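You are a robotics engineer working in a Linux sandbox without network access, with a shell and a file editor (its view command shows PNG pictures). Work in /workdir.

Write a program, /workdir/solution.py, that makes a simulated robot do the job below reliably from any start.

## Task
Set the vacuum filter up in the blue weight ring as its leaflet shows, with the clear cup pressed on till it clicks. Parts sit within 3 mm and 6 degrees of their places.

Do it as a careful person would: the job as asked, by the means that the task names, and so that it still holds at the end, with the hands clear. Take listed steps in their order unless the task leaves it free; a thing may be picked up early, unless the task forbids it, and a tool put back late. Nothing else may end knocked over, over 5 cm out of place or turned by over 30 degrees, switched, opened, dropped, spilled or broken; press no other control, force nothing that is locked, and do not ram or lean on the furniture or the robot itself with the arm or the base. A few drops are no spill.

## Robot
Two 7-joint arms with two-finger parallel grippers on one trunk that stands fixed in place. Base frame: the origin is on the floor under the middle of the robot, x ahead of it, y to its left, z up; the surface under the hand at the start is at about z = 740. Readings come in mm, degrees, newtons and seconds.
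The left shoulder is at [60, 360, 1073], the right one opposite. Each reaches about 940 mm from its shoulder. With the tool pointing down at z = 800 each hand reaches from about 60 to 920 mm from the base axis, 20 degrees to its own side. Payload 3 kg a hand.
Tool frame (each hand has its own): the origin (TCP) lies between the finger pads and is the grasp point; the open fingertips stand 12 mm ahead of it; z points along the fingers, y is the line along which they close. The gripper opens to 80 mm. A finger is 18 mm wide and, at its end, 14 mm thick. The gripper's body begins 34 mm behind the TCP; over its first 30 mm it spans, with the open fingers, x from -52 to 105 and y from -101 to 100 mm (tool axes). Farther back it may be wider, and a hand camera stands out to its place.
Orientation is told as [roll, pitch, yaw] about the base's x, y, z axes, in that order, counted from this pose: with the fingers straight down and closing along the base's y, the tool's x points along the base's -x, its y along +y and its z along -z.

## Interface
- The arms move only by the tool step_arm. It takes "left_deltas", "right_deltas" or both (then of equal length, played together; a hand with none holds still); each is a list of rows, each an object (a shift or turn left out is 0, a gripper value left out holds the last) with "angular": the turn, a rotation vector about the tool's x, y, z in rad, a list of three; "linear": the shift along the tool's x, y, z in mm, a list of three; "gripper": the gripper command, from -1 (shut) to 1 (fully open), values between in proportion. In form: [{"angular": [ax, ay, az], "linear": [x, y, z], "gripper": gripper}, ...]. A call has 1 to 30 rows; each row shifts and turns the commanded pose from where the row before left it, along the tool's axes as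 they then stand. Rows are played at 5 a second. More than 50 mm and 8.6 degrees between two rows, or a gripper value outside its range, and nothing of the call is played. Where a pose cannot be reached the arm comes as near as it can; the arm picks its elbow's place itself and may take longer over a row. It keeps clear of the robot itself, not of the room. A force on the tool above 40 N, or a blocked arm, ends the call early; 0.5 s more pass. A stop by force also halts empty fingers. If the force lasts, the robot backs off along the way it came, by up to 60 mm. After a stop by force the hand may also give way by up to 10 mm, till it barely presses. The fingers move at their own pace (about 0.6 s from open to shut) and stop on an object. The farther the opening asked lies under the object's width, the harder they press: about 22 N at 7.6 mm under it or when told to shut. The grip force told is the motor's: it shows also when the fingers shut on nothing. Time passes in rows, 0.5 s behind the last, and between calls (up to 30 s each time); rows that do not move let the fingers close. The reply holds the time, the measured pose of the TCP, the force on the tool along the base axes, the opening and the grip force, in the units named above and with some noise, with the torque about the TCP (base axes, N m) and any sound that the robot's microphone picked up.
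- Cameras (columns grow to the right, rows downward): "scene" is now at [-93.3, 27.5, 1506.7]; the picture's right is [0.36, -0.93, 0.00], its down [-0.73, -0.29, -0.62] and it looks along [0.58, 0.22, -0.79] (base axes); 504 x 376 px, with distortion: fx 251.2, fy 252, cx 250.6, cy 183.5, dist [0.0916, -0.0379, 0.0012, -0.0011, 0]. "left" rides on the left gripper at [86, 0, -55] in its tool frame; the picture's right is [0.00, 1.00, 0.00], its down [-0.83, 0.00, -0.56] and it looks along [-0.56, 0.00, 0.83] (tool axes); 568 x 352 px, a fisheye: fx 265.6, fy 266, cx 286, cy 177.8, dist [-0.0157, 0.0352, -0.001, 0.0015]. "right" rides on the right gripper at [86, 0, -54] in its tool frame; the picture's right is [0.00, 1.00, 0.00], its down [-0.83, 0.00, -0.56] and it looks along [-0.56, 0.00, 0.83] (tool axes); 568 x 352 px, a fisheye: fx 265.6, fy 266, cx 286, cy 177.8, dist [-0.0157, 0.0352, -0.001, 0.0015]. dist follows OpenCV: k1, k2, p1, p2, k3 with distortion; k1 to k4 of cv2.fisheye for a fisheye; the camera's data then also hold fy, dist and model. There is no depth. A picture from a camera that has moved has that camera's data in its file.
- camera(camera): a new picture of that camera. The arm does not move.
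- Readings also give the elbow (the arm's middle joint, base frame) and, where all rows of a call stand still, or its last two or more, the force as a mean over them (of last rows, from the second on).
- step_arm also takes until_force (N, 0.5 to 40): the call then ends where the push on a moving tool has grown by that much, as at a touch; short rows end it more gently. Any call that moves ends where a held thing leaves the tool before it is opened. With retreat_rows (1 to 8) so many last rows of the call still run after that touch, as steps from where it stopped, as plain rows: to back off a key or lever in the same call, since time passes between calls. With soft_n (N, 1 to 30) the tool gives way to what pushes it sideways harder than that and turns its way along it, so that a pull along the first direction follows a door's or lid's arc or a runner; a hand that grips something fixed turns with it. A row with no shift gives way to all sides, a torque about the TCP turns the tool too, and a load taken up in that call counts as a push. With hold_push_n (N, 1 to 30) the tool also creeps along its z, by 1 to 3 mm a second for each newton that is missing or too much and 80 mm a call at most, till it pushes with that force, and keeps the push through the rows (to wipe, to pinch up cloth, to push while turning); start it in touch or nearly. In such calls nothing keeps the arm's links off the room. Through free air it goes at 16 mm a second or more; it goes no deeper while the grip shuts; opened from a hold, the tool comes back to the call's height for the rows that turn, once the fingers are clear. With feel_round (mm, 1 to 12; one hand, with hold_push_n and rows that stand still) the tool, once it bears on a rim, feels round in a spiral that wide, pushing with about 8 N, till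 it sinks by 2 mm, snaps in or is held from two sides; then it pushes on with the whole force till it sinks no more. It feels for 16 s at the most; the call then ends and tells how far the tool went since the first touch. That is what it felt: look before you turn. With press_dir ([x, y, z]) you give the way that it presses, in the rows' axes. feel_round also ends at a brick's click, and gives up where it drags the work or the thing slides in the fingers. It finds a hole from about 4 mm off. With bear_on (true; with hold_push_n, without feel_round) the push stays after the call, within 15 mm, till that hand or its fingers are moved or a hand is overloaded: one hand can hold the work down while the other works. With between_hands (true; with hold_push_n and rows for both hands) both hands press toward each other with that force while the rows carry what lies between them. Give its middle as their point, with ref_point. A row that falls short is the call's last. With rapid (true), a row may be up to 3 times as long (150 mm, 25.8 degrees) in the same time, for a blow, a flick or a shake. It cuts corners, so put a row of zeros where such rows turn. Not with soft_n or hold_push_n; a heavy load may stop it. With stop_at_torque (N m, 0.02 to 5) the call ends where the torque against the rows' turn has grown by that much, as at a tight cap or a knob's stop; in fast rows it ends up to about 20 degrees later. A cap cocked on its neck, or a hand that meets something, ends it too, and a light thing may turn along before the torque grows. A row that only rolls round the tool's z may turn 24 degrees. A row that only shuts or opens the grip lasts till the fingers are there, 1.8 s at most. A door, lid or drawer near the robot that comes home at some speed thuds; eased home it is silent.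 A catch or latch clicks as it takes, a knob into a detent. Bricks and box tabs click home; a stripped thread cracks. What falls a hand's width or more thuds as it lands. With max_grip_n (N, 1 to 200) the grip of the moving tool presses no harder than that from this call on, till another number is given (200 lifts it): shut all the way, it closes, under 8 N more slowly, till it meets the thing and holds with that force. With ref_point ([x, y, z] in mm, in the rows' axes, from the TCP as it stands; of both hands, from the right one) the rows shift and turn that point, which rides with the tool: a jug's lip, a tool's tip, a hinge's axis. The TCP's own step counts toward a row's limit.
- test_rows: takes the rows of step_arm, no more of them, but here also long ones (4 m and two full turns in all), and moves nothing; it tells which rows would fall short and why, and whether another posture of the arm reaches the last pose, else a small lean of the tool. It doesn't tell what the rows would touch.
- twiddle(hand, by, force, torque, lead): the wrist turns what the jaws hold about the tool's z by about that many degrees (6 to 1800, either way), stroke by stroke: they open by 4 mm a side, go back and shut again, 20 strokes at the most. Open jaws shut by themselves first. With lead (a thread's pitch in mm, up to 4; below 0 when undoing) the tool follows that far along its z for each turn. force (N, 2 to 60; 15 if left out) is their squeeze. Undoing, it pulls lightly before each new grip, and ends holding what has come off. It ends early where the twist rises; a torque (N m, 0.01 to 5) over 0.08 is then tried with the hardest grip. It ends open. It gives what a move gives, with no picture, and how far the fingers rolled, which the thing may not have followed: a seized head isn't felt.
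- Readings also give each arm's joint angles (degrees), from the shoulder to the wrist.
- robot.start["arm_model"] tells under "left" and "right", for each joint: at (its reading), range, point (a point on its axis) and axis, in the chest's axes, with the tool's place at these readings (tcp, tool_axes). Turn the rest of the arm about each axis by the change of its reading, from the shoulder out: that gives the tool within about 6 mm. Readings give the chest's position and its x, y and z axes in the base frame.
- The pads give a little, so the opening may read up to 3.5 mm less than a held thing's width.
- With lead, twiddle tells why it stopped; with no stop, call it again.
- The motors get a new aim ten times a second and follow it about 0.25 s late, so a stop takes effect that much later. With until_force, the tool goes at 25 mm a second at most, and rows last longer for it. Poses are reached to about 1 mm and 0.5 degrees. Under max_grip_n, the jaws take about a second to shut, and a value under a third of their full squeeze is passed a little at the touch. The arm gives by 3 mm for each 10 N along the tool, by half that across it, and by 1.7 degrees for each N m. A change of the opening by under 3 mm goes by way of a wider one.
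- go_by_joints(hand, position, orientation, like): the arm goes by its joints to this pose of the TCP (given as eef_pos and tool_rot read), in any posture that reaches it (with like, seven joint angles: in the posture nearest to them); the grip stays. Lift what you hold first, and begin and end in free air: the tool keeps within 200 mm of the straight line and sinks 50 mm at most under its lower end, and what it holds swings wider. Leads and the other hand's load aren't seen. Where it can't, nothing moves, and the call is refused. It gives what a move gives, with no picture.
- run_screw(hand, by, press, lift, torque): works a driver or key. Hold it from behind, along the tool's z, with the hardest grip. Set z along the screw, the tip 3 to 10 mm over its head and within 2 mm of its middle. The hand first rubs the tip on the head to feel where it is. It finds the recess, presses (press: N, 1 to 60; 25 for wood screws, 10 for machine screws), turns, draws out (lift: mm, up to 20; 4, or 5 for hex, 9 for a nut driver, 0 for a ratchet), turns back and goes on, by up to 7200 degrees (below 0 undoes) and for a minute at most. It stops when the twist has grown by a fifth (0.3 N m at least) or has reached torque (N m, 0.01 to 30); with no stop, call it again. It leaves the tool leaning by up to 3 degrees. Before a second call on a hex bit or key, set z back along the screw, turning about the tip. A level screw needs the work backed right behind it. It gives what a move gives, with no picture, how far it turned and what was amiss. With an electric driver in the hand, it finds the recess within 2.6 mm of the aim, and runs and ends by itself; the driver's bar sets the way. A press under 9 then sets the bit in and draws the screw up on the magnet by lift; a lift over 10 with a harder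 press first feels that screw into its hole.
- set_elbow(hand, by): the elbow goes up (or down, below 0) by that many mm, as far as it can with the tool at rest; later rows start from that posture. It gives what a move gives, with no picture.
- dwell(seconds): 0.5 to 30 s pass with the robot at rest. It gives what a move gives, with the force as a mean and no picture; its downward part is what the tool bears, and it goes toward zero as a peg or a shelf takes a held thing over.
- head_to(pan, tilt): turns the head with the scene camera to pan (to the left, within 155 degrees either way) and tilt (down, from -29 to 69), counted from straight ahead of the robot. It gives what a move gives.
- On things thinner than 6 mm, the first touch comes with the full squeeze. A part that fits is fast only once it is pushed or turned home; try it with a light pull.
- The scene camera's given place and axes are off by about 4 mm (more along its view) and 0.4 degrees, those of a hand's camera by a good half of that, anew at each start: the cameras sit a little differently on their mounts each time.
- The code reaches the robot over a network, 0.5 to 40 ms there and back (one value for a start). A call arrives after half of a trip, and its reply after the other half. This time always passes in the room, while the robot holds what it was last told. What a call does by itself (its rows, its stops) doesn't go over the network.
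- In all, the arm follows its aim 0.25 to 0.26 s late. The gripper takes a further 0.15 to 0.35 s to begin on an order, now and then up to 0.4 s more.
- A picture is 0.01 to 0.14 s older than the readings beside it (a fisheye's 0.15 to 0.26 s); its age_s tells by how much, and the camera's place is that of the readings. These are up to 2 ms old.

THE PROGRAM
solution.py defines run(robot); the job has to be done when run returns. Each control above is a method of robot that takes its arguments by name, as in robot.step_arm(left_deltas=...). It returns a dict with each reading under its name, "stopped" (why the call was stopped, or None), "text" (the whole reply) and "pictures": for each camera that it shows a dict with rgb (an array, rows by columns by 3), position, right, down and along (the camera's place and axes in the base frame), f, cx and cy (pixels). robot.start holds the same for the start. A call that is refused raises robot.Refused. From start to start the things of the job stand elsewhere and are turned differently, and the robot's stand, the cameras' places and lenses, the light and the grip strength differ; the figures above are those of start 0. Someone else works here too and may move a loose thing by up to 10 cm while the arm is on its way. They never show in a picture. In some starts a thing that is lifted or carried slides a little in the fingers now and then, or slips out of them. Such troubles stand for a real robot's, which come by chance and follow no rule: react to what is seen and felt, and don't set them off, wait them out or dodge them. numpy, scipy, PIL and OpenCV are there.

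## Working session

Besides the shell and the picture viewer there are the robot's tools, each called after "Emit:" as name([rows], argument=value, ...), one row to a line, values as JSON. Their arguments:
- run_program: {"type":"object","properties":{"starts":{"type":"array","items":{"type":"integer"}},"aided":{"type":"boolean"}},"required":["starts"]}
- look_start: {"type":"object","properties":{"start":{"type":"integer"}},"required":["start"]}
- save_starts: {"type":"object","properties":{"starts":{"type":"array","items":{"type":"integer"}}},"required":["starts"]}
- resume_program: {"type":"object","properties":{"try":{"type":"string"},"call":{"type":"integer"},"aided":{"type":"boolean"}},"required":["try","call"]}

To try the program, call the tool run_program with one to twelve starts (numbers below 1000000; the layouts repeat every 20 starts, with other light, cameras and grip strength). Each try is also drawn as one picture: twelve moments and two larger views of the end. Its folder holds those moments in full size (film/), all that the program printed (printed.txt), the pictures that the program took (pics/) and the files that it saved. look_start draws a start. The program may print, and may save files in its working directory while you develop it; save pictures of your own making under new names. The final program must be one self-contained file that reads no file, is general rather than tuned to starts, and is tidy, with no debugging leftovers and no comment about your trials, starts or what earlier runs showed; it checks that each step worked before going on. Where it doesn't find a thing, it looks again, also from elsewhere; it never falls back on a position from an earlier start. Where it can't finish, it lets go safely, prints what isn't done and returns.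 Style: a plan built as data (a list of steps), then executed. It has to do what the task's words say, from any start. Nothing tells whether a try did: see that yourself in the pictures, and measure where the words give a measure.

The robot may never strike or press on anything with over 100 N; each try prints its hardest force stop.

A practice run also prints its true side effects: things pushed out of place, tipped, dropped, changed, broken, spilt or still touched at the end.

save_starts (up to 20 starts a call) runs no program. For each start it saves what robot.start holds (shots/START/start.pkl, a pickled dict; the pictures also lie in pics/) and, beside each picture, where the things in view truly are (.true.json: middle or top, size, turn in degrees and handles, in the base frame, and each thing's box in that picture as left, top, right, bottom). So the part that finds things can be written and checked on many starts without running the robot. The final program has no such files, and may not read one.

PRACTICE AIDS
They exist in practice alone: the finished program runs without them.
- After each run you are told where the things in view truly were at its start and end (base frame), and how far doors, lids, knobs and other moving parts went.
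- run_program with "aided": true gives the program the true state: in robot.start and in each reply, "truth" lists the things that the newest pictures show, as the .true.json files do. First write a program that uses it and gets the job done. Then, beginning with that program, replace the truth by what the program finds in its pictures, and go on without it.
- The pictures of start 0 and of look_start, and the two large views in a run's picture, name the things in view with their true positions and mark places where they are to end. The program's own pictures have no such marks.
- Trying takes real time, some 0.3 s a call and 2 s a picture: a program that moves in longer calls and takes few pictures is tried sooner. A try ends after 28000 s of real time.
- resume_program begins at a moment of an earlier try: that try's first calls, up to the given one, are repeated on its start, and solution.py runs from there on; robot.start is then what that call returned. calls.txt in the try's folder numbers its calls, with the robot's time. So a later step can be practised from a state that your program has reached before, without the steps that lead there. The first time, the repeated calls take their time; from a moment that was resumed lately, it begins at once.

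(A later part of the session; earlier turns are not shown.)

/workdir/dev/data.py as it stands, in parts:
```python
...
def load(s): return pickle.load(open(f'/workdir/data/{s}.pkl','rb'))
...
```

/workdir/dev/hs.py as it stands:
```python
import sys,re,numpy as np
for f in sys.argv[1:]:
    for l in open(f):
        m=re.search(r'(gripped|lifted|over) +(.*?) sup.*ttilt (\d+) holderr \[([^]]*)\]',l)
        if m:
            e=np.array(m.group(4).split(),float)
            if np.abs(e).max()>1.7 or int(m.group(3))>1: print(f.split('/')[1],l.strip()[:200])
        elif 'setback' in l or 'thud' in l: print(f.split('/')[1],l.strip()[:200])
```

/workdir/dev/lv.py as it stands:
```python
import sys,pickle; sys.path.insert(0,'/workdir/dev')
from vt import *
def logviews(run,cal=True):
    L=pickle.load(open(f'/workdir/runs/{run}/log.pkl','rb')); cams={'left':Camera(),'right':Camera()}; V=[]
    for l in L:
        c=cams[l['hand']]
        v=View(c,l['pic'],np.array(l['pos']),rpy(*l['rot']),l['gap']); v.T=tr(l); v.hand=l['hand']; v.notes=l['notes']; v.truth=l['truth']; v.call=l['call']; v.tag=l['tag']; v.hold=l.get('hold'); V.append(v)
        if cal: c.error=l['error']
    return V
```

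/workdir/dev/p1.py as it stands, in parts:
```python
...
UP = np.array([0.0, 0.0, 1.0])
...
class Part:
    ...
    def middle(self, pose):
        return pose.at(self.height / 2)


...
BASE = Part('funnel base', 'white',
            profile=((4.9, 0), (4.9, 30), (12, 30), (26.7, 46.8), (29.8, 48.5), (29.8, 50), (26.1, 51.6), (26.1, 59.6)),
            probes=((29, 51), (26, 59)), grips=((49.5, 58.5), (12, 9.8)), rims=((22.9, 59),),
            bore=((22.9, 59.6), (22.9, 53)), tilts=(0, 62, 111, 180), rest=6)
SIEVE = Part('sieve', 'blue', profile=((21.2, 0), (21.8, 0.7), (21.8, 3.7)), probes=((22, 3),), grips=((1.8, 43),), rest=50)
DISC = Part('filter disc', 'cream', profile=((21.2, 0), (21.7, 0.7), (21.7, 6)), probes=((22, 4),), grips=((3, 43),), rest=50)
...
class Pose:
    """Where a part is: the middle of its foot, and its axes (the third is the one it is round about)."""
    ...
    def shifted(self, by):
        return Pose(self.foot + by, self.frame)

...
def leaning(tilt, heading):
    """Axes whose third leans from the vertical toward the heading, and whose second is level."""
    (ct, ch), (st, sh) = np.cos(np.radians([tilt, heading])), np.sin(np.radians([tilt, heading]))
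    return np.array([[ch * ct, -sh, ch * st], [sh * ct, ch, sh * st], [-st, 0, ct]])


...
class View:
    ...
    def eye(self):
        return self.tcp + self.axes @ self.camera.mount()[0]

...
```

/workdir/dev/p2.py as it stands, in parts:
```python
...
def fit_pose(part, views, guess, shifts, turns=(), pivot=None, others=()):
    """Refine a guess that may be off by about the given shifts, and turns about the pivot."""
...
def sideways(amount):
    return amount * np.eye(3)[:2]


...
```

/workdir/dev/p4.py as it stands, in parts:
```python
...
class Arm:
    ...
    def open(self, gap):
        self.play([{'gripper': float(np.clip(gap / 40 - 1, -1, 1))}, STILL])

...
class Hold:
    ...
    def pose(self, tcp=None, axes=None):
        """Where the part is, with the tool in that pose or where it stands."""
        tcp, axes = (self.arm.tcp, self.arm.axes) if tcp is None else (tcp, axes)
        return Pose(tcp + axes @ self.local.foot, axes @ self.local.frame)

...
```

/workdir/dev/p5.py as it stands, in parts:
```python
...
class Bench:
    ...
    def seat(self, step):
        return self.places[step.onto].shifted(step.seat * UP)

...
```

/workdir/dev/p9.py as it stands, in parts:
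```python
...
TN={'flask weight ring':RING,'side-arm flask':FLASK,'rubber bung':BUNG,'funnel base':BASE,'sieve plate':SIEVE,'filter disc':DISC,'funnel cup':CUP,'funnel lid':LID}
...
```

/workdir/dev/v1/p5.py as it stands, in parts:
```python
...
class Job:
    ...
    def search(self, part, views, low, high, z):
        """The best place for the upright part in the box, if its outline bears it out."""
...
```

Emit:
run_program(starts=[60,63,66,71], aided=true)

```text
start 60: the program ran to its end; ended at 1087 s after 704 calls; force stops 15, the hardest at 41 N; side effects: none; picture: runs/021_start60/film.png
truly, at the start (base frame, mm): flask weight ring middle [508.0, 156.0, 753.0], turned -25.0 degrees; side-arm flask middle [679.0, 49.0, 792.0], turned -92.0 degrees; rubber bung middle [430.0, 353.0, 751.0], turned -78.0 degrees; funnel base middle [625.0, -52.0, 776.0], turned -91.0 degrees; sieve plate middle [547.0, -50.0, 792.0], turned -91.0 degrees; filter disc middle [472.0, -49.0, 793.0], turned -91.0 degrees; funnel lid middle [366.0, 199.0, 753.0], turned 107.0 degrees; funnel cup middle [653.0, 155.0, 774.0], turned 59.0 degrees; funnel stand middle [547.0, -50.0, 765.0], turned -91.0 degrees; exhaust poppet middle [526.0, 430.0, 757.0], turned -90.0 degrees; exhaust cap middle [430.0, 560.0, 755.0], turned -90.0 degrees; pump vane middle [575.0, 430.0, 771.0], turned -90.0 degrees; tails jar middle [520.0, -175.0, 761.0], turned -90.0 degrees; drive coupling middle [495.0, 540.0, 750.0], turned -90.0 degrees; pump vane middle [622.0, 430.0, 771.0], turned -90.0 degrees; rotor stand middle [600.0, 430.0, 753.0], turned -90.0 degrees
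truly, at the end (base frame, mm): flask weight ring middle [508.0, 156.0, 753.0], turned -25.0 degrees; side-arm flask middle [508.0, 154.0, 800.0], turned -93.0 degrees; rubber bung middle [508.0, 157.0, 849.0], turned -94.0 degrees; funnel base middle [508.0, 158.0, 861.0], turned -96.0 degrees; sieve plate middle [509.0, 157.0, 886.0], turned -120.0 degrees; filter disc middle [552.0, 25.0, 743.0], turned -138.0 degrees; funnel lid middle [366.0, 199.0, 753.0], turned 107.0 degrees; funnel cup middle [655.0, 157.0, 774.0], turned 59.0 degrees; exhaust cap middle [430.0, 560.0, 755.0], turned -90.0 degrees; brown carton left bottom flap middle [428.0, -495.0, 748.0], turned to 0.0 degrees (shut 90.0, open 0.0); brown carton front bottom flap middle [424.0, -525.0, 742.0], turned to 0.0 degrees (shut 90.0, open 0.0); drive coupling middle [495.0, 540.0, 750.0], turned -90.0 degrees; exhaust poppet middle [526.0, 430.0, 757.0], turned -90.0 degrees; brown carton left wall middle [515.0, -495.0, 748.0], turned to 2.0 degrees (shut 90.0, open 0.0); inlet strainer middle [430.0, 640.0, 752.0], turned -90.0 degrees; brown carton middle [515.0, -525.0, 742.0], turned -90.0 degrees
truly, parts that move: brown carton left bottom flap turns from 90 (shut) to 0 (open) degrees: 0 at the start, 0 to 0 on the way, 0 at the end; brown carton front bottom flap turns from 90 (shut) to 0 (open) degrees: 0 at the start, 0 to 0 on the way, 0 at the end; brown carton left wall turns from 90 (shut) to 0 (open) degrees: 2 at the start, 2 to 2 on the way, 2 at the end; brown carton back bottom flap turns from 90 (shut) to 0 (open) degrees: 0 at the start, 0 to 0 on the way, 0 at the end; brown carton back wall turns from 90 (shut) to 0 (open) degrees: 178 at the start, 178 to 178 on the way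, 178 at the end
eadings are from after the stop); the commanded pose is now the measured one
Setback: stopped in row 5 (right hand): the force on the tool passed its limit at 40 N (the readings are from after the stop); the commanded pose is now the measured one
Setback: stopped in row 5 (right hand): the force on the tool passed its limit at 40 N (the readings are from after the stop); the commanded pose is now the measured one
Setback: stopped in row 5 (right hand): the force on the tool passed its limit at 40 N (the readings are from after the stop); the commanded pose is now the measured one
Setback: stopped in row 5 (right hand): the force on the tool passed its limit at 40 N (the readings are from after the stop); the commanded pose is now the measured one
Setback: stopped in row 5 (right hand): the force on the tool passed its limit at 40 N (the readings are from after the stop); the commanded pose is now the measured one
Setback: stopped in row 5 (right hand): the force on the tool passed its limit at 40 N (the readings are from after the stop); the commanded pose is now the measured one
Setback: stopped in row 5 (right hand): the force on the tool passed its limit at 40 N (the readings are from after the stop); the commanded pose is now the measured one
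Setback: stopped in row 5 (right hand): the force on the tool passed its limit at 41 N (the readings are from after the stop); the commanded pose is now the measured one
Setback: stopped in row 5 (right hand): the force on the tool passed its limit at 40 N (the readings are from after the stop); the commanded pose is now the measured one
Setback: stopped in row 5 (right hand): the force on the tool passed its limit at 40 N (the readings are from after the stop); the commanded pose is now the measured one
Setback: stopped in row 5 (right hand): the force on the tool passed its limit at 40 N (the readings are from after the stop); the commanded pose is now the measured one
Setback: stopped in row 5 (right hand): the force on the tool passed its limit at 40 N (the readings are from after the stop); the commanded pose is now the measured one
Setback: stopped in row 5 (right hand): the force on the tool passed its limit at 40 N (the readings are from after the stop); the commanded pose is now the measured one
Setback: stopped in row 5 (right hand): the force on the tool passed its limit at 40 N (the readings are from after the stop); the commanded pose is now the measured one
Not in place: sieve, filter disc, cup, lid

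start 63: the program ran to its end; ended at 445 s after 305 calls; force stops 0; side effects: none; picture: runs/021_start63/film.png
truly, at the start (base frame, mm): flask weight ring middle [542.0, -41.0, 753.0], turned -71.0 degrees; side-arm flask middle [427.0, 104.0, 792.0], turned 29.0 degrees; rubber bung middle [421.0, -87.0, 751.0], turned -22.0 degrees; funnel base middle [592.0, -214.0, 776.0], turned -98.0 degrees; sieve plate middle [515.0, -203.0, 792.0], turned -98.0 degrees; filter disc middle [441.0, -193.0, 793.0], turned -98.0 degrees; funnel lid middle [320.0, 135.0, 753.0], turned -162.0 degrees; funnel cup middle [318.0, -93.0, 774.0], turned 64.0 degrees; shipping label middle [515.0, -450.0, 815.0], turned -90.0 degrees; tails jar middle [420.0, -325.0, 761.0], turned -90.0 degrees; funnel stand middle [515.0, -203.0, 765.0], turned -98.0 degrees; main jar middle [390.0, -405.0, 761.0], turned -90.0 degrees; label feeder middle [541.0, -450.0, 777.0], turned -90.0 degrees; vacuum filter leaflet middle [754.0, -11.0, 873.0], turned -85.0 degrees; heads jar middle [390.0, -485.0, 761.0], turned -90.0 degrees; slotted rotor middle [574.0, 280.0, 782.0], turned -90.0 degrees
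truly, at the end (base frame, mm): flask weight ring middle [542.0, -41.0, 753.0], turned -71.0 degrees; side-arm flask middle [544.0, -40.0, 800.0], turned 16.0 degrees; rubber bung middle [542.0, -41.0, 849.0], turned -18.0 degrees; funnel base middle [542.0, -41.0, 861.0], turned -88.0 degrees; sieve plate middle [542.0, -42.0, 886.0], turned -99.0 degrees; filter disc middle [542.0, -42.0, 891.0], turned -67.0 degrees; funnel lid middle [542.0, -42.0, 956.0], turned -164.0 degrees; funnel cup middle [542.0, -41.0, 916.0], turned 74.0 degrees; shipping label middle [515.0, -450.0, 815.0], turned -90.0 degrees; heads jar middle [390.0, -485.0, 761.0], turned -90.0 degrees; inlet strainer middle [330.0, 490.0, 752.0], turned -90.0 degrees; brass thumb nut middle [395.0, 515.0, 748.0], turned -90.0 degrees; main jar middle [390.0, -405.0, 761.0], turned -90.0 degrees; brass thumb nut middle [395.0, 455.0, 748.0], turned -90.0 degrees; exhaust cap middle [330.0, 410.0, 755.0], turned -90.0 degrees; cold pack middle [305.0, -440.0, 751.0], turned -90.0 degrees
truly, parts that move: brown carton left wall turns from 90 (shut) to 0 (open) degrees: 2 at the start, 2 to 2 on the way, 2 at the end; brown carton left bottom flap turns from 90 (shut) to 0 (open) degrees: 0 at the start, 0 to 0 on the way, 0 at the end
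The vacuum filter is set up.

start 66: the program ran to its end; ended at 414 s after 287 calls; force stops 0; side effects: none; picture: runs/021_start66/film.png
truly, at the start (base frame, mm): flask weight ring middle [615.0, -116.0, 753.0], turned -98.0 degrees; side-arm flask middle [491.0, -196.0, 792.0], turned 82.0 degrees; rubber bung middle [735.0, -180.0, 751.0], turned 161.0 degrees; funnel base middle [753.0, -292.0, 776.0], turned -96.0 degrees; sieve plate middle [676.0, -284.0, 792.0], turned -96.0 degrees; filter disc middle [601.0, -275.0, 793.0], turned -96.0 degrees; funnel lid middle [533.0, 54.0, 753.0], turned -136.0 degrees; funnel cup middle [747.0, -18.0, 774.0], turned -97.0 degrees; tails jar middle [570.0, -375.0, 761.0], turned -90.0 degrees; pump vane middle [672.0, 230.0, 771.0], turned -90.0 degrees; slotted rotor middle [724.0, 230.0, 782.0], turned -90.0 degrees; pump vane middle [625.0, 230.0, 771.0], turned -90.0 degrees; main jar middle [540.0, -455.0, 761.0], turned -90.0 degrees; cold pack middle [455.0, -490.0, 751.0], turned -90.0 degrees; rotor stand middle [650.0, 230.0, 753.0], turned -90.0 degrees; exhaust poppet middle [576.0, 230.0, 757.0], turned -90.0 degrees
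truly, at the end (base frame, mm): flask weight ring middle [615.0, -116.0, 753.0], turned -98.0 degrees; side-arm flask middle [616.0, -113.0, 800.0], turned 78.0 degrees; rubber bung middle [615.0, -116.0, 849.0], turned 111.0 degrees; funnel base middle [615.0, -115.0, 861.0], turned -87.0 degrees; sieve plate middle [614.0, -116.0, 886.0], turned -105.0 degrees; filter disc middle [614.0, -116.0, 891.0], turned -39.0 degrees; funnel lid middle [615.0, -116.0, 956.0], turned -144.0 degrees; funnel cup middle [615.0, -115.0, 916.0], turned -96.0 degrees; cold pack middle [455.0, -490.0, 751.0], turned -90.0 degrees; inlet strainer middle [480.0, 440.0, 752.0], turned -90.0 degrees; heads jar middle [540.0, -535.0, 761.0], turned -90.0 degrees; main jar middle [540.0, -455.0, 761.0], turned -90.0 degrees; exhaust cap middle [480.0, 360.0, 755.0], turned -90.0 degrees; brass thumb nut middle [545.0, 465.0, 748.0], turned -90.0 degrees; stator cover middle [520.0, 580.0, 750.0], turned -90.0 degrees; brass thumb nut middle [545.0, 405.0, 748.0], turned -90.0 degrees
truly, parts that move: brown carton left bottom flap turns from 90 (shut) to 0 (open) degrees: 0 at the start, 0 to 0 on the way, 0 at the end; brown carton front bottom flap turns from 90 (shut) to 0 (open) degrees: 0 at the start, 0 to 0 on the way, 0 at the end
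The vacuum filter is set up.

start 71: the program ran to its end; ended at 433 s after 291 calls; force stops 0; side effects: none; picture: runs/021_start71/film.png
truly, at the start (base frame, mm): flask weight ring middle [408.0, 112.0, 753.0], turned -57.0 degrees; side-arm flask middle [375.0, -57.0, 792.0], turned -52.0 degrees; rubber bung middle [402.0, 264.0, 751.0], turned -93.0 degrees; funnel base middle [532.0, -175.0, 776.0], turned -80.0 degrees; sieve plate middle [456.0, -188.0, 792.0], turned -80.0 degrees; filter disc middle [382.0, -201.0, 793.0], turned -80.0 degrees; funnel lid middle [569.0, 127.0, 753.0], turned -116.0 degrees; funnel cup middle [552.0, -79.0, 774.0], turned 45.0 degrees; pump vane middle [475.0, 330.0, 771.0], turned -90.0 degrees; pump vane middle [522.0, 330.0, 771.0], turned -90.0 degrees; exhaust poppet middle [426.0, 330.0, 757.0], turned -90.0 degrees; slotted rotor middle [574.0, 330.0, 782.0], turned -90.0 degrees; rotor stand middle [500.0, 330.0, 753.0], turned -90.0 degrees; drive coupling middle [395.0, 440.0, 750.0], turned -90.0 degrees; funnel stand middle [456.0, -188.0, 765.0], turned -80.0 degrees; exhaust cap middle [330.0, 460.0, 755.0], turned -90.0 degrees
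truly, at the end (base frame, mm): flask weight ring middle [408.0, 112.0, 753.0], turned -57.0 degrees; side-arm flask middle [409.0, 110.0, 800.0], turned -42.0 degrees; rubber bung middle [408.0, 111.0, 849.0], turned -51.0 degrees; funnel base middle [409.0, 111.0, 861.0], turned -40.0 degrees; filter disc middle [408.0, 111.0, 891.0], turned -69.0 degrees; funnel lid middle [409.0, 112.0, 956.0], turned -126.0 degrees; funnel cup middle [409.0, 111.0, 916.0], turned 45.0 degrees; shipping label middle [515.0, -400.0, 815.0], turned -90.0 degrees; heads jar middle [390.0, -435.0, 761.0], turned -90.0 degrees; exhaust cap middle [330.0, 460.0, 755.0], turned -90.0 degrees; brass thumb nut middle [395.0, 505.0, 748.0], turned -90.0 degrees; inlet strainer middle [330.0, 540.0, 752.0], turned -90.0 degrees; drive coupling middle [395.0, 440.0, 750.0], turned -90.0 degrees; brass thumb nut middle [395.0, 565.0, 748.0], turned -90.0 degrees; pump block middle [490.0, 520.0, 775.0], turned -90.0 degrees; brown carton left wall middle [415.0, -595.0, 748.0], turned to 2.0 degrees (shut 90.0, open 0.0)
truly, parts that move: brown carton left wall turns from 90 (shut) to 0 (open) degrees: 2 at the start, 2 to 2 on the way, 2 at the end; brown carton left bottom flap turns from 90 (shut) to 0 (open) degrees: 0 at the start, 0 to 0 on the way, 0 at the end
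The vacuum filter is set up.
```

```bash
cd /workdir; for s in 63 66 71; do grep -h -E 'INJECT|placed +(sieve|filter)|setback|\[call' runs/021_start$s/notes.txt | cut -c1-190; done; echo; grep -n -A45 'INJECT offset sieve' runs/021_start60/notes.txt | cut -c1-200
```

```text
   INJECT offset sieve [ 0.7  0.9 68.1] tool [ -1.2   0.  -68.1]
 201 v29  placed   sieve       sup 0.91/145 foot [542.2 -39.8 884.1] tilt 4.1 err [ 1.3  1.3 -0. ] ttilt 0 true [541. -41. 886.] off [0.4 0.4 0.1]
   INJECT offset filter disc [ 0.6  2.4 66.7] tool [  2.2   1.  -66.7]
 239 v33  placed   filter disc sup 0.90/142 foot [540.9 -42.2 889.2] tilt 4.7 err [-0.9 -0.4  1.2] ttilt 0 true [542. -42. 891.] off [-0.2 -1.   1.2]
   [call 267 t 383] ['heard: snap'] stopped in row 8 (left hand): the force on the tool changed by as much [542.5, -42.1, 933.4] [380.1, -501.5, 1081.5]
   INJECT offset sieve [ 0.1 -2.3 67.3] tool [  0.7  -2.2 -67.3]
 183 v29  placed   sieve       sup 0.94/146 foot [ 615.1 -115.5  884.1] tilt 4.7 err [ 0.3  0.6 -0.1] ttilt 0 true [ 615. -116.  886.] off [0.9 0.1 0.1]
   INJECT offset filter disc [ 2.2  1.1 66.2] tool [ -0.8   2.6 -66.2]
 216 v33  placed   filter disc sup 0.85/141 foot [ 614.5 -116.4  888.9] tilt 5.2 err [ 0.8 -0.4  0.9] ttilt 0 true [ 614. -116.  891.] off [-0.1 -0.8  0.9]
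 224 v35  placed   filter disc sup 0.74/267 foot [ 613.9 -116.3  888.9] tilt 0.8 err [-0.1 -0.3  0.9] ttilt 0 true [ 614. -116.  891.] off [-1.  -0.8  0.9]
   [call 250 t 362] ['heard: snap'] stopped in row 8 (right hand): the force on the tool changed by as muc [380.5, 500.2, 1081.2] [615.0, -115.5, 934.0]
   INJECT offset sieve [-2.   0.4 67.2] tool [  0.9  -1.9 -67.2]
 192 v29  placed   sieve       sup 0.79/113 foot [407.6 111.  882.9] tilt 3.3 err [-0.3 -1.1 -1.2] ttilt 0 true [408. 112. 886.] off [-0.3 -1.2 -1.1]
   INJECT offset filter disc [ 2.3 -1.3 67. ] tool [ -2.4   0.6 -67. ]
 228 v33  placed   filter disc sup 0.78/116 foot [407.4 111.4 887.8] tilt 3.1 err [-0.6  0.6 -0.2] ttilt 0 true [408. 111. 891.] off [-0.9 -0.3 -0.2]
   [call 257 t 381] ['heard: snap'] stopped in row 8 (left hand): the force on the tool changed by as much [408.4, 111.5, 933.1] [380.6, -501.9, 1079.2]

34:   INJECT offset sieve [ 2.8 -0.5 66.7] tool [ -2.4   1.1 -66.7]
35- 180 v29  placed   sieve       sup 0.91/144 foot [508.9 156.5 884.2] tilt 4.6 err [ 1.  -0.5  0. ] ttilt 0 true [508. 157. 886.] off [ 0.2 -0.9  0.2]
36- 181 v29  grasp    filter disc direct True left cost 3.7 [ -0.   0. -40.] lean 0 43
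37- 185 v30  look     filter disc sup 0.99/140 foot [472.  -48.4 790. ] tilt 0.0 err [ 0.   0.6 -0. ] ttilt 0
38- 188 v31  look     filter disc sup 0.95/143 foot [472.4 -48.8 790. ] tilt 0.0 err [ 0.4  0.2 -0. ] ttilt 0
39- 202 v32  slid     filter disc sup 0.93/76 foot [507.4 158.6 919.9] tilt 0.2 err [-0.6  0.6  0.9] ttilt 0 holderr [-0.6  0.6 -0.2] by [0.  0.  1.1]
40- 202 v32  free     filter disc sup 0.99/77 foot [508.1 158.3 919.2] tilt 0.5 err [0.1 0.2 0.2] ttilt 0 by [ 0.6 -0.4 -0.7] 
41- 202 v32  target   funnel base sup 0.74/192 foot [509.1 157.3 831. ] tilt 0.0 err [ 0.1  0.3 -0.2] ttilt 0
42- 207 v32  down     filter disc off [ 0.2 -0.4  0.7] True clicks 0
43-   INJECT offset filter disc [ 2.8  0.2 66.8] tool [ -2.4   1.6 -66.8]
44- 216 v33  placed   filter disc sup 0.95/138 foot [512.  158.4 890. ] tilt 4.5 err [-0.2  0.2 -0. ] ttilt 4 true [512. 158. 893.] off [2.6 0.9 2. ]
45- 225 v35  placed   filter disc sup 0.84/261 foot [512.1 158.2 889.8] tilt 3.1 err [-0.1  0.1 -0.2] ttilt 4 true [512. 158. 893.] off [2.8 0.8 1.8]
46- 225 v35  setback              the filter disc does not sit right
47- 238 v37  ring     weight ring sup 0.90/296 foot [507.7 156.3 740. ] tilt 0.0 err [-0.3  0.3 -0.4] ttilt 0
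48- 238 v37  placed   sieve       sup 0.45/235 foot [512.1 159.  886.2] tilt 3.3 err [4.  1.9 2.1] ttilt 0 true [508. 157. 886.] off [2.9 1.4 2.2]
49- 238 v37  placed   funnel base sup 0.60/399 foot [509.2 156.8 831.7] tilt 0.9 err [-0.2  0.1  0.5] ttilt 0 true [509. 157. 861.] off [0.6 0.6 0.7]
50- 251 v40  identify sieve       sup 0.88/337 foot [511.5 158.4 892.5] tilt 7.0 err [3.3 1.3 8.3] ttilt 0 at [508.8 157.4] share 0.00
51- 279 v46  identify sieve       sup 0.39/125 foot [549.9 170.8 762.5] tilt 60.7 err [  43.5   13.5 -122.6] ttilt 0 at [555.2 173.8] share 0.65
52- 295 v49  identify sieve       sup 0.38/59 foot [499.4 107.9 740. ] tilt 0.0 err [  -8.6  -49.1 -144.1] ttilt 0 at [525.2 108.8] share 0.63
53- 318 v55  unreach              right [194.8 325.8 865. ] [ 0.   0.  78.9] right hand would fall short: row 7, 8, 9, 10, 11 (row 7: the arm would meet the other arm; short by 24.0 mm and 2.0 degrees
54- 319 v55  unreach              right [176.2 334.9 865. ] [ 0.   0.  48.9] right hand would fall short: row 7, 8, 9, 10, 11 (row 7: the arm would meet the other arm; short by 30.0 mm and 2.0 degrees
55- 320 v55  unreach              right [215.4 327.2 865. ] [  0.    0.  108.9] right hand would fall short: row 8, 9, 10, 11 (row 8: the arm would meet the other arm; short by 88.0 mm and 0.0 degrees
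56- 321 v55  unreach              right [232.6 338.7 865. ] [  0.    0.  138.9] right hand would fall short: row 7, 8, 9, 10, 11 (row 7: the arm would meet the other arm; short by 38.0 mm and 7.0 degr
57- 322 v55  unreach              right [164.7 352.1 865. ] [ 0.   0.  18.9] right hand would fall short: row 7, 8, 9, 10, 11 (row 7: the arm would meet the other arm; short by 48.0 mm and 1.0 degrees
58- 323 v55  unreach              right [241.7 357.3 865. ] [  0.    0.  168.9] right hand would fall short: row 7, 8, 9, 10, 11, 12 (row 7: the arm would meet the other arm; short by 83.0 mm and 17.0
59- 324 v55  unreach              right [163.3 372.7 865. ] [  0.    0.  -11.1] right hand would fall short: row 7, 8, 9, 10, 11, 12, 13 (row 7: the arm would meet the other arm; short by 4.0 mm and 0
60- 325 v55  unreach              right [181.3 257.1 865. ] [ 0.   0.  78.9] right hand would fall short: row 6, 7, 8, 9, 10 (row 6: the arm would meet the other arm; short by 22.0 mm and 2.0 degrees;
61- 331 v56  unreach              right [164.7 352.1 865. ] [ 0.   0.  18.9] right hand would fall short: row 3, 4, 5, 6, 7 (row 3: the arm would meet the other arm; short by 28.0 mm and 22.0 degrees;
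62- 332 v56  unreach              right [163.3 372.7 865. ] [  0.    0.  -11.1] right hand would fall short: row 3, 4, 5, 6, 7, 8 (row 3: the arm would meet the other arm; short by 19.0 mm and 16.0 de
63- 333 v56  unreach              right [ 98.4 329.4 865. ] [ 0.   0.  18.9] right hand would fall short: row 2, 3, 4, 5, 6, 7 (row 2: the arm would meet the other arm; short by 10.0 mm and 6.0 degree
64- 334 v56  unreach              right [164.7 352.1 905. ] [ 0.   0.  18.9] right hand would fall short: row 2, 3, 4, 5, 6, 7 (row 2: the arm would meet the other arm; short by 4.0 mm and 3.0 degrees
65- 335 v56  unreach              right [172.4 391.3 865. ] [  0.    0.  -41.1] right hand would fall short: row 3, 4, 5, 6, 7, 8, 9 (row 3: the arm would meet the other arm; short by 8.0 mm and 8.0 d
66- 340 v57  unreach              right [164.7 352.1 865. ] [ 0.   0.  18.9] right hand would fall short: row 5, 6, 7, 8, 9, 10, 11 (row 5: the arm would meet the other arm; short by 9.0 mm and 20.0 d
67- 341 v57  unreach              right [163.3 372.7 865. ] [  0.    0.  -11.1] right hand would fall short: row 5, 6, 7, 8, 9, 10, 11, 12, 13 (row 5: the arm would meet the other arm; short by 9.0 mm
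68- 342 v57  unreach              right [ 98.4 329.4 865. ] [ 0.   0.  18.9] right hand would fall short: row 4, 5, 6, 7, 8, 9, 10, 11, 12 (row 4: the arm would meet the other arm; short by 12.0 mm an
69- 343 v57  unreach              right [164.7 352.1 905. ] [ 0.   0.  18.9] right hand would fall short: row 1, 2, 3, 5, 6, 7, 8, 9, 10, 11 (row 1: the arm would meet the other arm; short by 15.0 mm 
70- 344 v57  unreach              right [172.4 391.3 865. ] [  0.    0.  -41.1] right hand would fall short: row 5, 6, 7, 8, 9, 10, 11, 12, 13, 14 (row 5: the arm would meet the other arm; short by 7.
71- 345 v57  unreach              right [176.2 334.9 865. ] [ 0.   0.  48.9] right hand would fall short: row 5, 6, 7, 8, 9, 10 (row 5: the arm would meet the other arm; short by 9.0 mm and 16.0 degre
72- 346 v57  unreach              right [163.3 372.7 905. ] [  0.    0.  -11.1] right hand would fall short: row 1, 2, 3, 4, 5, 6, 7, 8, 9, 10, 11, 12, 13 (row 1: the arm would meet the other arm; sho
73- 347 v57  unreach              right [ 94.6 386.2 865. ] [  0.    0.  -11.1] right hand would fall short: row 4, 5, 6, 7, 8, 9, 10, 11, 12, 13 (row 4: the arm would meet the other arm; short by 16.
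74- 348 v57  unreach              right [ 98.4 329.4 905. ] [ 0.   0.  18.9] right hand would fall short: row 1, 2, 4, 5, 6, 7, 8, 9, 10, 11, 12 (row 1: the arm would meet the other arm; short by 15.0
75- 349 v57  unreach              right [130.2 282.1 865. ] [ 0.   0.  48.9] right hand would fall short: row 5, 6, 7, 8, 9, 10 (row 5: the arm would meet the other arm; short by 26.0 mm and 27.0 degr
76- 350 v57  unreach              right [164.7 352.1 945. ] [ 0.   0.  18.9] right hand would fall short: row 2, 3, 4, 5, 6, 7, 8, 9, 10, 11, 12 (row 2: the arm would meet the other arm; short by 55.0
77- 351 v57  unreach              right [176.2 334.9 905. ] [ 0.   0.  48.9] right hand would fall short: row 1, 2, 3, 5, 6, 7, 8, 9, 10 (row 1: the arm would meet the other arm; short by 15.0 mm and 
78- 351 v57  identify sieve       sup 0.21/211 foot [224.8 348.  740. ] tilt 0.0 err [-283.2  191.  -144.1] ttilt 0 at [202.5 365. ] share 0.49
79- 352 v57  unreach              right [208.6 288.5 865. ] [ 0.   0.  77.1] right hand would fall short: row 6, 7, 8 (row 6: the arm would meet the other arm; short by 7.0 mm and 9.0 degrees; another
```

```bash
cd /workdir; sed -n '79,200p' runs/021_start60/notes.txt | grep -v unreach | cut -c1-200 | head -50
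```

```text
 376 v59  identify sieve       sup 0.14/219 foot [230.8 353.5 740. ] tilt 0.0 err [-277.2  196.5 -144.1] ttilt 0 at [217.5 327.5] share 0.28
 388 v62  identify sieve       sup 0.18/323 foot [184.6 208.7 740. ] tilt 0.0 err [-323.4   51.7 -144.1] ttilt 0 at [202.5 185. ] share 0.00
 405 v65  identify sieve       sup 0.09/258 foot [310.7 523.3 740. ] tilt 0.0 err [-197.3  366.3 -144.1] ttilt 0 at [315. 540.] share 0.00
 405 v65  setback              the sieve is not to be found
 418 v67  ring     weight ring sup 0.92/291 foot [507.5 156.5 740. ] tilt 0.0 err [-0.5  0.5 -0.4] ttilt 0
 418 v67  placed   funnel base sup 0.62/400 foot [508.6 157.1 831.8] tilt 0.5 err [-0.6  0.3  0.6] ttilt 0 true [509. 157. 861.] off [0.4 0.7 0.8]
 431 v70  identify sieve       sup 0.88/339 foot [511.5 158.3 892.3] tilt 6.4 err [3.3 1.2 8.1] ttilt 0 at [508.6 157.5] share 0.00
 459 v76  identify sieve       sup 0.59/102 foot [555.4 154.1 762.2] tilt 87.3 err [  45.8   -2.  -123.7] ttilt 0 at [557.7 173.8] share 0.41
 473 v79  identify sieve       sup 0.82/30 foot [470.2 165.7 740. ] tilt 0.0 err [ -37.8    8.7 -144.1] ttilt 0 at [462.7 143.8] share 0.83
 476 v79  grasp    sieve       direct False right cost 356.6 [  0.  -0. 160.] lean 0 43
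   [call 478 t 739] [] stopped in row 8 (right hand): the force on the tool passed its limit  [381.6, 497.2, 1080.6] [471.4, 168.0, 856.4]
 478 v79  setback              stopped in row 8 (right hand): the force on the tool passed its limit at 40 N (the readings are from after the stop); the commanded pose is now the measured one
 491 v81  ring     weight ring sup 0.93/296 foot [507.6 156.  740. ] tilt 0.0 err [-0.4 -0.  -0.4] ttilt 0
 491 v81  placed   funnel base sup 0.75/410 foot [508.8 156.4 831.1] tilt 0.6 err [-0.4 -0.3 -0.1] ttilt 0 true [509. 157. 861.] off [0.5 0.6 0.1]
 492 v81  grasp    sieve       direct False right cost 356.1 [  0.  -0. 160.] lean 0 43
   [call 494 t 767] [] stopped in row 5 (right hand): the force on the tool passed its limit  [381.6, 497.2, 1080.6] [470.6, 166.2, 856.3]
 494 v81  setback              stopped in row 5 (right hand): the force on the tool passed its limit at 40 N (the readings are from after the stop); the commanded pose is now the measured one
 507 v83  ring     weight ring sup 0.85/293 foot [508.  156.2 740. ] tilt 0.0 err [-0.   0.2 -0.4] ttilt 0
 507 v83  placed   funnel base sup 0.66/405 foot [509.8 156.8 830.9] tilt 0.9 err [ 0.5  0.2 -0.3] ttilt 0 true [509. 157. 861.] off [ 1.1  0.9 -0.1]
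 508 v83  grasp    sieve       direct False right cost 353.3 [  0.  -0. 160.] lean 0 43
   [call 510 t 789] [] stopped in row 5 (right hand): the force on the tool passed its limit  [381.6, 497.2, 1080.6] [467.7, 166.6, 855.0]
 510 v83  setback              stopped in row 5 (right hand): the force on the tool passed its limit at 40 N (the readings are from after the stop); the commanded pose is now the measured one
 523 v85  ring     weight ring sup 0.93/298 foot [507.4 156.1 740. ] tilt 0.0 err [-0.6  0.1 -0.4] ttilt 0
 523 v85  placed   funnel base sup 0.75/405 foot [508.8 156.6 831.1] tilt 0.6 err [-0.3 -0.1 -0.1] ttilt 0 true [509. 157. 861.] off [0.8 0.7 0.1]
 524 v85  grasp    sieve       direct False right cost 356.4 [  0.  -0. 160.] lean 0 43
   [call 526 t 816] [] stopped in row 5 (right hand): the force on the tool passed its limit  [381.5, 497.2, 1080.5] [469.9, 168.0, 856.2]
 526 v85  setback              stopped in row 5 (right hand): the force on the tool passed its limit at 40 N (the readings are from after the stop); the commanded pose is now the measured one
 539 v87  ring     weight ring sup 0.91/299 foot [507.6 156.  740. ] tilt 0.0 err [-0.4 -0.  -0.4] ttilt 0
 539 v87  placed   funnel base sup 0.73/406 foot [508.9 156.4 831.1] tilt 0.7 err [-0.2 -0.3 -0.1] ttilt 0 true [509. 157. 861.] off [0.7 0.7 0.1]
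 540 v87  grasp    sieve       direct False right cost 355.4 [  0.  -0. 160.] lean 0 43
   [call 542 t 844] [] stopped in row 5 (right hand): the force on the tool passed its limit  [381.7, 497.0, 1080.6] [469.5, 168.8, 855.9]
 542 v87  setback              stopped in row 5 (right hand): the force on the tool passed its limit at 40 N (the readings are from after the stop); the commanded pose is now the measured one
 555 v89  ring     weight ring sup 0.93/296 foot [507.5 156.1 740. ] tilt 0.0 err [-0.5  0.1 -0.4] ttilt 0
 555 v89  placed   funnel base sup 0.78/407 foot [508.8 156.7 831.1] tilt 0.5 err [-0.3 -0.1 -0.1] ttilt 0 true [509. 157. 861.] off [0.6 0.8 0.1]
 556 v89  grasp    sieve       direct False right cost 356.2 [  0.  -0. 160.] lean 0 43
   [call 558 t 871] [] stopped in row 5 (right hand): the force on the tool passed its limit  [381.6, 497.2, 1080.6] [471.5, 169.0, 856.3]
 558 v89  setback              stopped in row 5 (right hand): the force on the tool passed its limit at 40 N (the readings are from after the stop); the commanded pose is now the measured one
 571 v91  ring     weight ring sup 0.84/296 foot [507.9 156.2 740. ] tilt 0.0 err [-0.1  0.2 -0.4] ttilt 0
 571 v91  placed   funnel base sup 0.69/407 foot [509.5 157.4 831. ] tilt 0.5 err [ 0.3  0.6 -0.2] ttilt 0 true [509. 157. 861.] off [ 0.9  1.3 -0. ]
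 572 v91  grasp    sieve       direct False right cost 353.9 [  0.  -0. 160.] lean 0 43
   [call 574 t 893] [] stopped in row 5 (right hand): the force on the tool passed its limit  [381.6, 497.1, 1080.6] [469.6, 166.8, 856.3]
 574 v91  setback              stopped in row 5 (right hand): the force on the tool passed its limit at 40 N (the readings are from after the stop); the commanded pose is now the measured one
 587 v93  ring     weight ring sup 0.83/296 foot [507.8 156.3 740. ] tilt 0.0 err [-0.2  0.3 -0.4] ttilt 0
 587 v93  placed   funnel base sup 0.70/407 foot [509.9 157.3 830.7] tilt 0.8 err [ 0.6  0.6 -0.5] ttilt 0 true [509. 157. 861.] off [ 1.3  1.2 -0.3]
 588 v93  grasp    sieve       direct False right cost 353.9 [  0.  -0. 160.] lean 0 43
   [call 590 t 915] [] stopped in row 5 (right hand): the force on the tool passed its limit  [381.6, 497.1, 1080.5] [469.3, 167.7, 855.7]
 590 v93  setback              stopped in row 5 (right hand): the force on the tool passed its limit at 40 N (the readings are from after the stop); the commanded pose is now the measured one
 603 v95  ring     weight ring sup 0.84/293 foot [507.8 156.1 740. ] tilt 0.0 err [-0.2  0.1 -0.4] ttilt 0
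 603 v95  placed   funnel base sup 0.69/408 foot [509.6 157.4 830.8] tilt 0.3 err [ 0.5  0.4 -0.4] ttilt 0 true [509. 157. 861.] off [ 1.2  1.2 -0.2]
 604 v95  grasp    sieve       direct False right cost 353.4 [  0.  -0. 160.] lean 0 43
```

View /workdir/runs/021_start60/film.png

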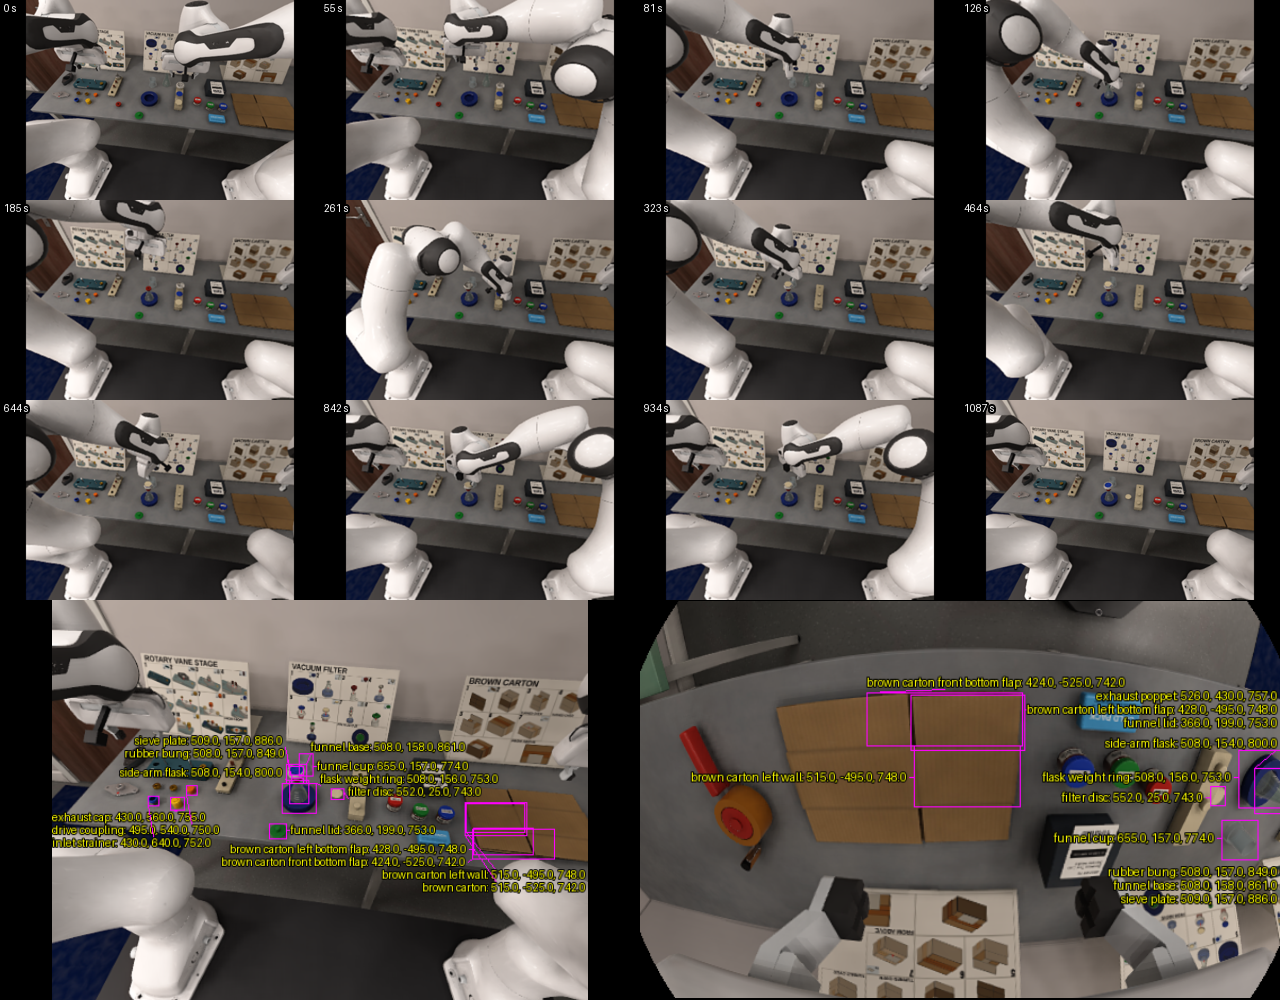

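```bash
cd /workdir; cat > dev/when.py <<'EOF'
import pickle,sys,numpy as np
for run in sys.argv[1:]:
    L=pickle.load(open(run.rstrip('/')+'/log.pkl','rb')); last={}
    for i,l in enumerate(L):
        for t in l['truth']:
            n=t['name']; c=np.array(t['centre'],float)
            if sum(q['name']==n for q in l['truth'])>1 or 'vane' in n or 'nut' in n: continue
            if n in last and np.linalg.norm(c-last[n][1])>6 and abs(c[2]-last[n][1][2])<3 and c[2]<800:
                print(run,n,'v',last[n][0],'->',i,last[n][1],c,'d %.0f'%np.linalg.norm(c-last[n][1]),'yaw',last[n][2],t['yaw'],'hand before',L[last[n][0]]['pos'].round(),'now',l['pos'].round())
            last[n]=(i,c,t['yaw'])
EOF
python3 dev/when.py runs/019_* runs/02[01]_*; ls -d runs/01[0-5]_* | tr '\n' ' '
```

```text
runs/010_start20 runs/011_start21 runs/011_start22 runs/011_start23 runs/011_start24 runs/011_start25 runs/011_start26 runs/011_start27 runs/011_start28 runs/011_start29 runs/011_start30 runs/012_start31 runs/012_start32 runs/012_start33 runs/012_start34 runs/012_start35 runs/012_start36 runs/012_start37 runs/012_start38 runs/012_start39 runs/013_start40 runs/014_start41 runs/014_start42 runs/014_start43 runs/014_start44 runs/015_start45 runs/015_start46 runs/015_start47 runs/015_start48 runs/015_start49 runs/015_start50 runs/015_start51 runs/015_start52 runs/015_start53 runs/015_start54 runs/015_start55 runs/015_start56 Traceback (most recent call last):
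  File "/workdir/dev/when.py", line 10, in <module>
    last[n]=(i,c,t['yaw'])
                 ~^^^^^^^
KeyError: 'yaw'
```

```bash
cd /workdir; sed -i "s/t\['yaw'\]/t.get('yaw')/g" dev/when.py; python3 dev/when.py runs/019_* runs/02[01]_* runs/01[345]_* 2>&1 | cut -c1-220
```

```text
runs/020_start48 funnel cup v 35 -> 36 [613. 139. 774.] [634.  67. 774.] d 75 yaw 76.0 76.0 hand before [517. -22. 965.] now [614. 140. 874.]
runs/020_start51 side-arm flask v 13 -> 14 [375. -57. 792.] [ 426. -103.  792.] d 69 yaw -52.0 -52.0 hand before [ 406.  113. 1000.] now [372. -56. 909.]
runs/020_start54 rubber bung v 17 -> 18 [ 571. -142.  751.] [ 490. -203.  751.] d 101 yaw -53.0 -61.0 hand before [ 401. -109.  903.] now [ 571. -142.  830.]
runs/015_start45 funnel cup v 38 -> 39 [393.  68. 774.] [455.  12. 774.] d 84 yaw -92.0 -92.0 hand before [ 434. -121.  964.] now [394.  69. 864.]
runs/015_start48 side-arm flask v 13 -> 14 [662.   4. 792.] [587.  18. 792.] d 76 yaw -168.0 -167.0 hand before [ 489.  -48. 1001.] now [665.   8. 913.]
runs/015_start54 side-arm flask v 15 -> 16 [469.  47. 792.] [475.  45. 792.] d 6 yaw 129.0 128.0 hand before [471.  44. 838.] now [472.  44. 859.]
```

```bash
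cd /workdir; grep -E ' slid ' runs/019_*/notes.txt runs/02[01]_*/notes.txt | python3 -c "
import sys,re,numpy as np
for l in sys.stdin:
    m=re.search(r'holderr \[(.*?)\] by \[(.*?)\]',l)
    if m:
        h=np.array(m[1].split(),float)
        if np.linalg.norm(h)>1.7: print(l.strip()[:200])
"; python3 dev/hs.py runs/01[345]_*/notes.txt | cut -c1-220 | head -30
```

```text
runs/020_start48/notes.txt: 335 v51  slid     lid         sup 0.97/105 foot [489.3 -49.8 967.7] tilt 0.2 err [ 0.3 -0.8 -0.7] ttilt 0 holderr [ 0.3 -0.8  4.8] by [ 0.   0.  -5.5]
runs/020_start51/notes.txt: 230 v37  slid     sieve       sup 1.00/78 foot [406.4 111.2 919.3] tilt 0.3 err [ 0.3 -0.8  0.2] ttilt 0 holderr [ 0.3 -0.8  1.5] by [ 0.   0.  -1.3]
runs/020_start57/notes.txt: 113 v20  slid     bung        sup 0.94/79 foot [434.8  89.9 871.4] tilt 0.3 err [-0.2 -0.  -0.1] ttilt 1 holderr [-0.2 -0.   4.4] by [ 0.   0.  -4.5]
runs/020_start57/notes.txt: 150 v24  slid     funnel base sup 0.69/181 foot [431.9  88.9 884.8] tilt 0.4 err [-0.2 -0.4  0.6] ttilt 1 holderr [-0.2 -0.4  1.7] by [ 0.   0.  -1.2]
runs/020_start59/notes.txt: 145 v24  slid     funnel base sup 0.50/181 foot [441.2  97.8 879.5] tilt 0.1 err [-0.7  0.8  0.3] ttilt 3 holderr [-0.7  0.8  2.9] by [ 0.   0.  -2.6]
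runs/021_start63/notes.txt: 294 v40  slid     lid         sup 0.86/100 foot [543.6 -41.7 966.6] tilt 0.3 err [ 0.6  0.4 -0.8] ttilt 0 holderr [0.6 0.4 3.4] by [ 0.   0.  -4.2]
015_start48 196 v38  lifted   filter disc sup 0.88/86 foot [ 512.2 -215.7  807.7] tilt 0.4 err [0.3 0.3 0.7] ttilt 0 holderr [-0.1 -0.2  3.4] shift [0.4 0.5 2.7] gap 42.1
015_start48 200 v39  over     filter disc sup 0.95/84 foot [488.5 -47.4 910.3] tilt 0.3 err [-0.5  0.6  1.3] ttilt 0 holderr [-0.2 -0.8  3.4] shift [1.3 0.6 2.1] gap 42.1
015_start51 140 v26  lifted   funnel base sup 0.79/167 foot [ 531.1 -174.3  789.8] tilt 1.1 err [-0.8  0.2  0.5] ttilt 1 holderr [-0.5  0.1  5.7] shift [ 0.4 -0.2  5.2] gap 57.4
015_start51 144 v27  over     funnel base sup 0.77/161 foot [410.6 110.4 876.3] tilt 0.4 err [ 0.5 -0.5 -1. ] ttilt 0 holderr [-0.3  0.5  4.9] shift [-1.6 -0.1  5.9] gap 57.4
015_start51 [call 172 t 272] ['heard: thud'] stopped in row 13 (left hand): the held thing left the tool; the comma [428.0, 53.1, 922.8] [379.1, -500.2, 1078.0]
015_start51 172 v31  setback  sieve       the left arm was stopped: stopped in row 13 (left hand): the held thing left the tool; the commanded pose is now the measured one
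015_start54 73 v16  lifted   flask       sup 0.40/300 foot [469.3  45.5 754.1] tilt 0.5 err [-6.8  2.2 14.1] ttilt 0 holderr [-5.2  2.  21.2] shift [ 1.9 -0.9  7.1] gap 0.0
015_start54 74 v16  setback  flask       the left arm was stopped: stopped in row 1 (left hand): the held thing left the tool; the commanded pose is now the measured one
```

```bash
cd /workdir; cat > dev/t11.py <<'EOF'
from lv import *
import glob
def seat_of(V,i):
    for v in V[i::-1]:
        for n in v.notes[::-1]:
            if n[0] in('target',) and n[1]=='funnel base': return Pose(n[2],n[3])
for run in sys.argv[1:]:
    run=run.rstrip('/').split('/')[-1]; V=logviews(run); seen=set()
    for i,v in enumerate(V):
        for n in v.notes:
            if n[0]=='placed' and n[1] in('sieve','filter disc') and n[1] not in seen:
                seen.add(n[1]); part=SIEVE if n[1]=='sieve' else DISC; base=seat_of(V,i); seat=base.shifted((53 if part is SIEVE else 57)*UP); others=[(BASE,base)]
                t=[q for q in v.truth if TN.get(q['name']) is part][0]
                h0=fit_pose(part,[v],seat,sideways(.8),others=others)
                h1=fit_pose(part,[v],seat,1.5*np.eye(3),sideways(2.5),part.middle(seat),others)
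                best=None
                for hd in range(0,360,45):
                    tl=8.8 if part is SIEVE else 3.6; fr=leaning(tl,hd+180); mid=seat.foot+3.5*leaning(0,hd)[:,0]+(3.3 if part is SIEVE else 1.4)*UP
                    f=fit_pose(part,[v],Pose(mid,fr),sideways(1.),others=others)
                    if np.linalg.norm((f.pose.foot-seat.foot)[:2])>2.2 and (best is None or f.support>best.support): best=f
                print(run,'%-11s'%n[1],'ttilt',t['tilt'],'H0 %.2f/%d'%(h0.support,h0.points),(h0.pose.foot-seat.foot)[:2].round(1),'H1 %.2f'%h1.support,(h1.pose.foot-seat.foot).round(1),'%.1f'%h1.pose.tilt,'rim',best and '%.2f'%best.support)
EOF
cd dev; python3 t11.py ../runs/019_* ../runs/02[01]_*
```

```text
019_start41 sieve       ttilt 0 H0 0.85/92 [-1. -0.] H1 0.83 [-0.4 -1.1 -0.2] 4.5 rim 0.56
019_start41 filter disc ttilt 0 H0 0.66/141 [-0.6  0.7] H1 0.81 [-1.7  1.9  2.6] 1.1 rim 0.71
019_start43 sieve       ttilt 0 H0 0.78/103 [0.2 0.4] H1 0.80 [ 0.8  1.1 -0.3] 3.1 rim 0.55
019_start43 filter disc ttilt 0 H0 0.59/118 [-0.8  1.1] H1 0.81 [-2.2  1.9  3. ] 1.6 rim 0.69
020_start48 sieve       ttilt 0 H0 0.95/89 [-0.7  0.8] H1 0.96 [ 0.1  0.5 -1. ] 0.6 rim 0.75
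020_start48 filter disc ttilt 0 H0 0.75/140 [ 0.2 -1.6] H1 0.75 [-2.2  1.2  2.4] 2.4 rim 0.62
020_start51 sieve       ttilt 0 H0 0.88/106 [ 0.6 -0.1] H1 0.87 [ 0.9 -0.7 -0.1] 3.3 rim None
020_start51 filter disc ttilt 0 H0 0.73/125 [-0.3  1.4] H1 0.72 [ 0.1  0.9 -0.9] 2.7 rim 0.68
020_start54 sieve       ttilt 0 H0 0.90/103 [0.6 0.1] H1 0.88 [ 0.8 -0.4  0.1] 3.2 rim None
020_start54 filter disc ttilt 0 H0 0.73/140 [ 0.9 -1.7] H1 0.85 [-0.3 -0.2  2.6] 4.3 rim 0.66
020_start55 sieve       ttilt 0 H0 0.72/140 [ 0.8 -0.3] H1 0.89 [ 0.9 -0.6  0.1] 3.3 rim None
020_start55 filter disc ttilt 0 H0 0.79/140 [ 0.7 -1.1] H1 0.88 [0.2 0.2 2. ] 3.5 rim 0.59
020_start57 sieve       ttilt 0 H0 0.87/91 [-0.8  0. ] H1 0.90 [-0.1 -0.8 -0.1] 5.0 rim None
020_start57 filter disc ttilt 0 H0 0.59/115 [-1.1  0.8] H1 0.76 [-0.6  0.  -0.6] 4.7 rim 0.60
020_start58 sieve       ttilt 0 H0 0.88/94 [-0.2  0.3] H1 0.92 [ 0.3 -0.2 -0.9] 0.7 rim None
020_start58 filter disc ttilt 0 H0 0.69/134 [-0.6  1. ] H1 0.79 [ 0.3  0.6 -0.6] 4.6 rim 0.66
020_start59 sieve       ttilt 0 H0 0.93/94 [0.7 0.7] H1 0.93 [ 1.3 -0.3 -0.8] 1.8 rim None
020_start59 filter disc ttilt 0 H0 0.63/118 [-0.7  1.2] H1 0.79 [ 0.1  0.8 -0.5] 4.6 rim 0.64
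021_start60 sieve       ttilt 0 H0 0.86/100 [-0.5 -0.3] H1 0.91 [ 0.1 -0.8  0.2] 4.6 rim 0.56
021_start60 filter disc ttilt 4 H0 0.58/130 [-1.2 -0.7] H1 0.95 [2.8 1.  2. ] 4.5 rim 0.92
021_start63 sieve       ttilt 0 H0 0.93/97 [-0.3 -0.2] H1 0.91 [0.3 0.3 0.1] 4.1 rim None
021_start63 filter disc ttilt 0 H0 0.72/140 [ 0.2 -1.9] H1 0.90 [-0.4 -0.8  1.2] 4.7 rim 0.59
021_start66 sieve       ttilt 0 H0 0.83/97 [-0.1 -0.3] H1 0.94 [0.8 0.  0.1] 4.7 rim None
021_start66 filter disc ttilt 0 H0 0.75/140 [ 0.7 -1.2] H1 0.85 [-0.4 -0.9  0.9] 5.2 rim 0.62
021_start71 sieve       ttilt 0 H0 0.85/86 [-1.1  0.4] H1 0.79 [-0.4 -1.1 -1.1] 3.3 rim 0.61
021_start71 filter disc ttilt 0 H0 0.66/136 [-1.2  0.1] H1 0.79 [-1.  -0.4 -0.2] 3.1 rim 0.65
```

```bash
cd /workdir; sed -n '86,88p' runs/019_start41/calls.txt | cut -c1-600
```

```text
86 142.2 s step_arm
87 143.5 s step_arm
88 144.6 s dwell
```

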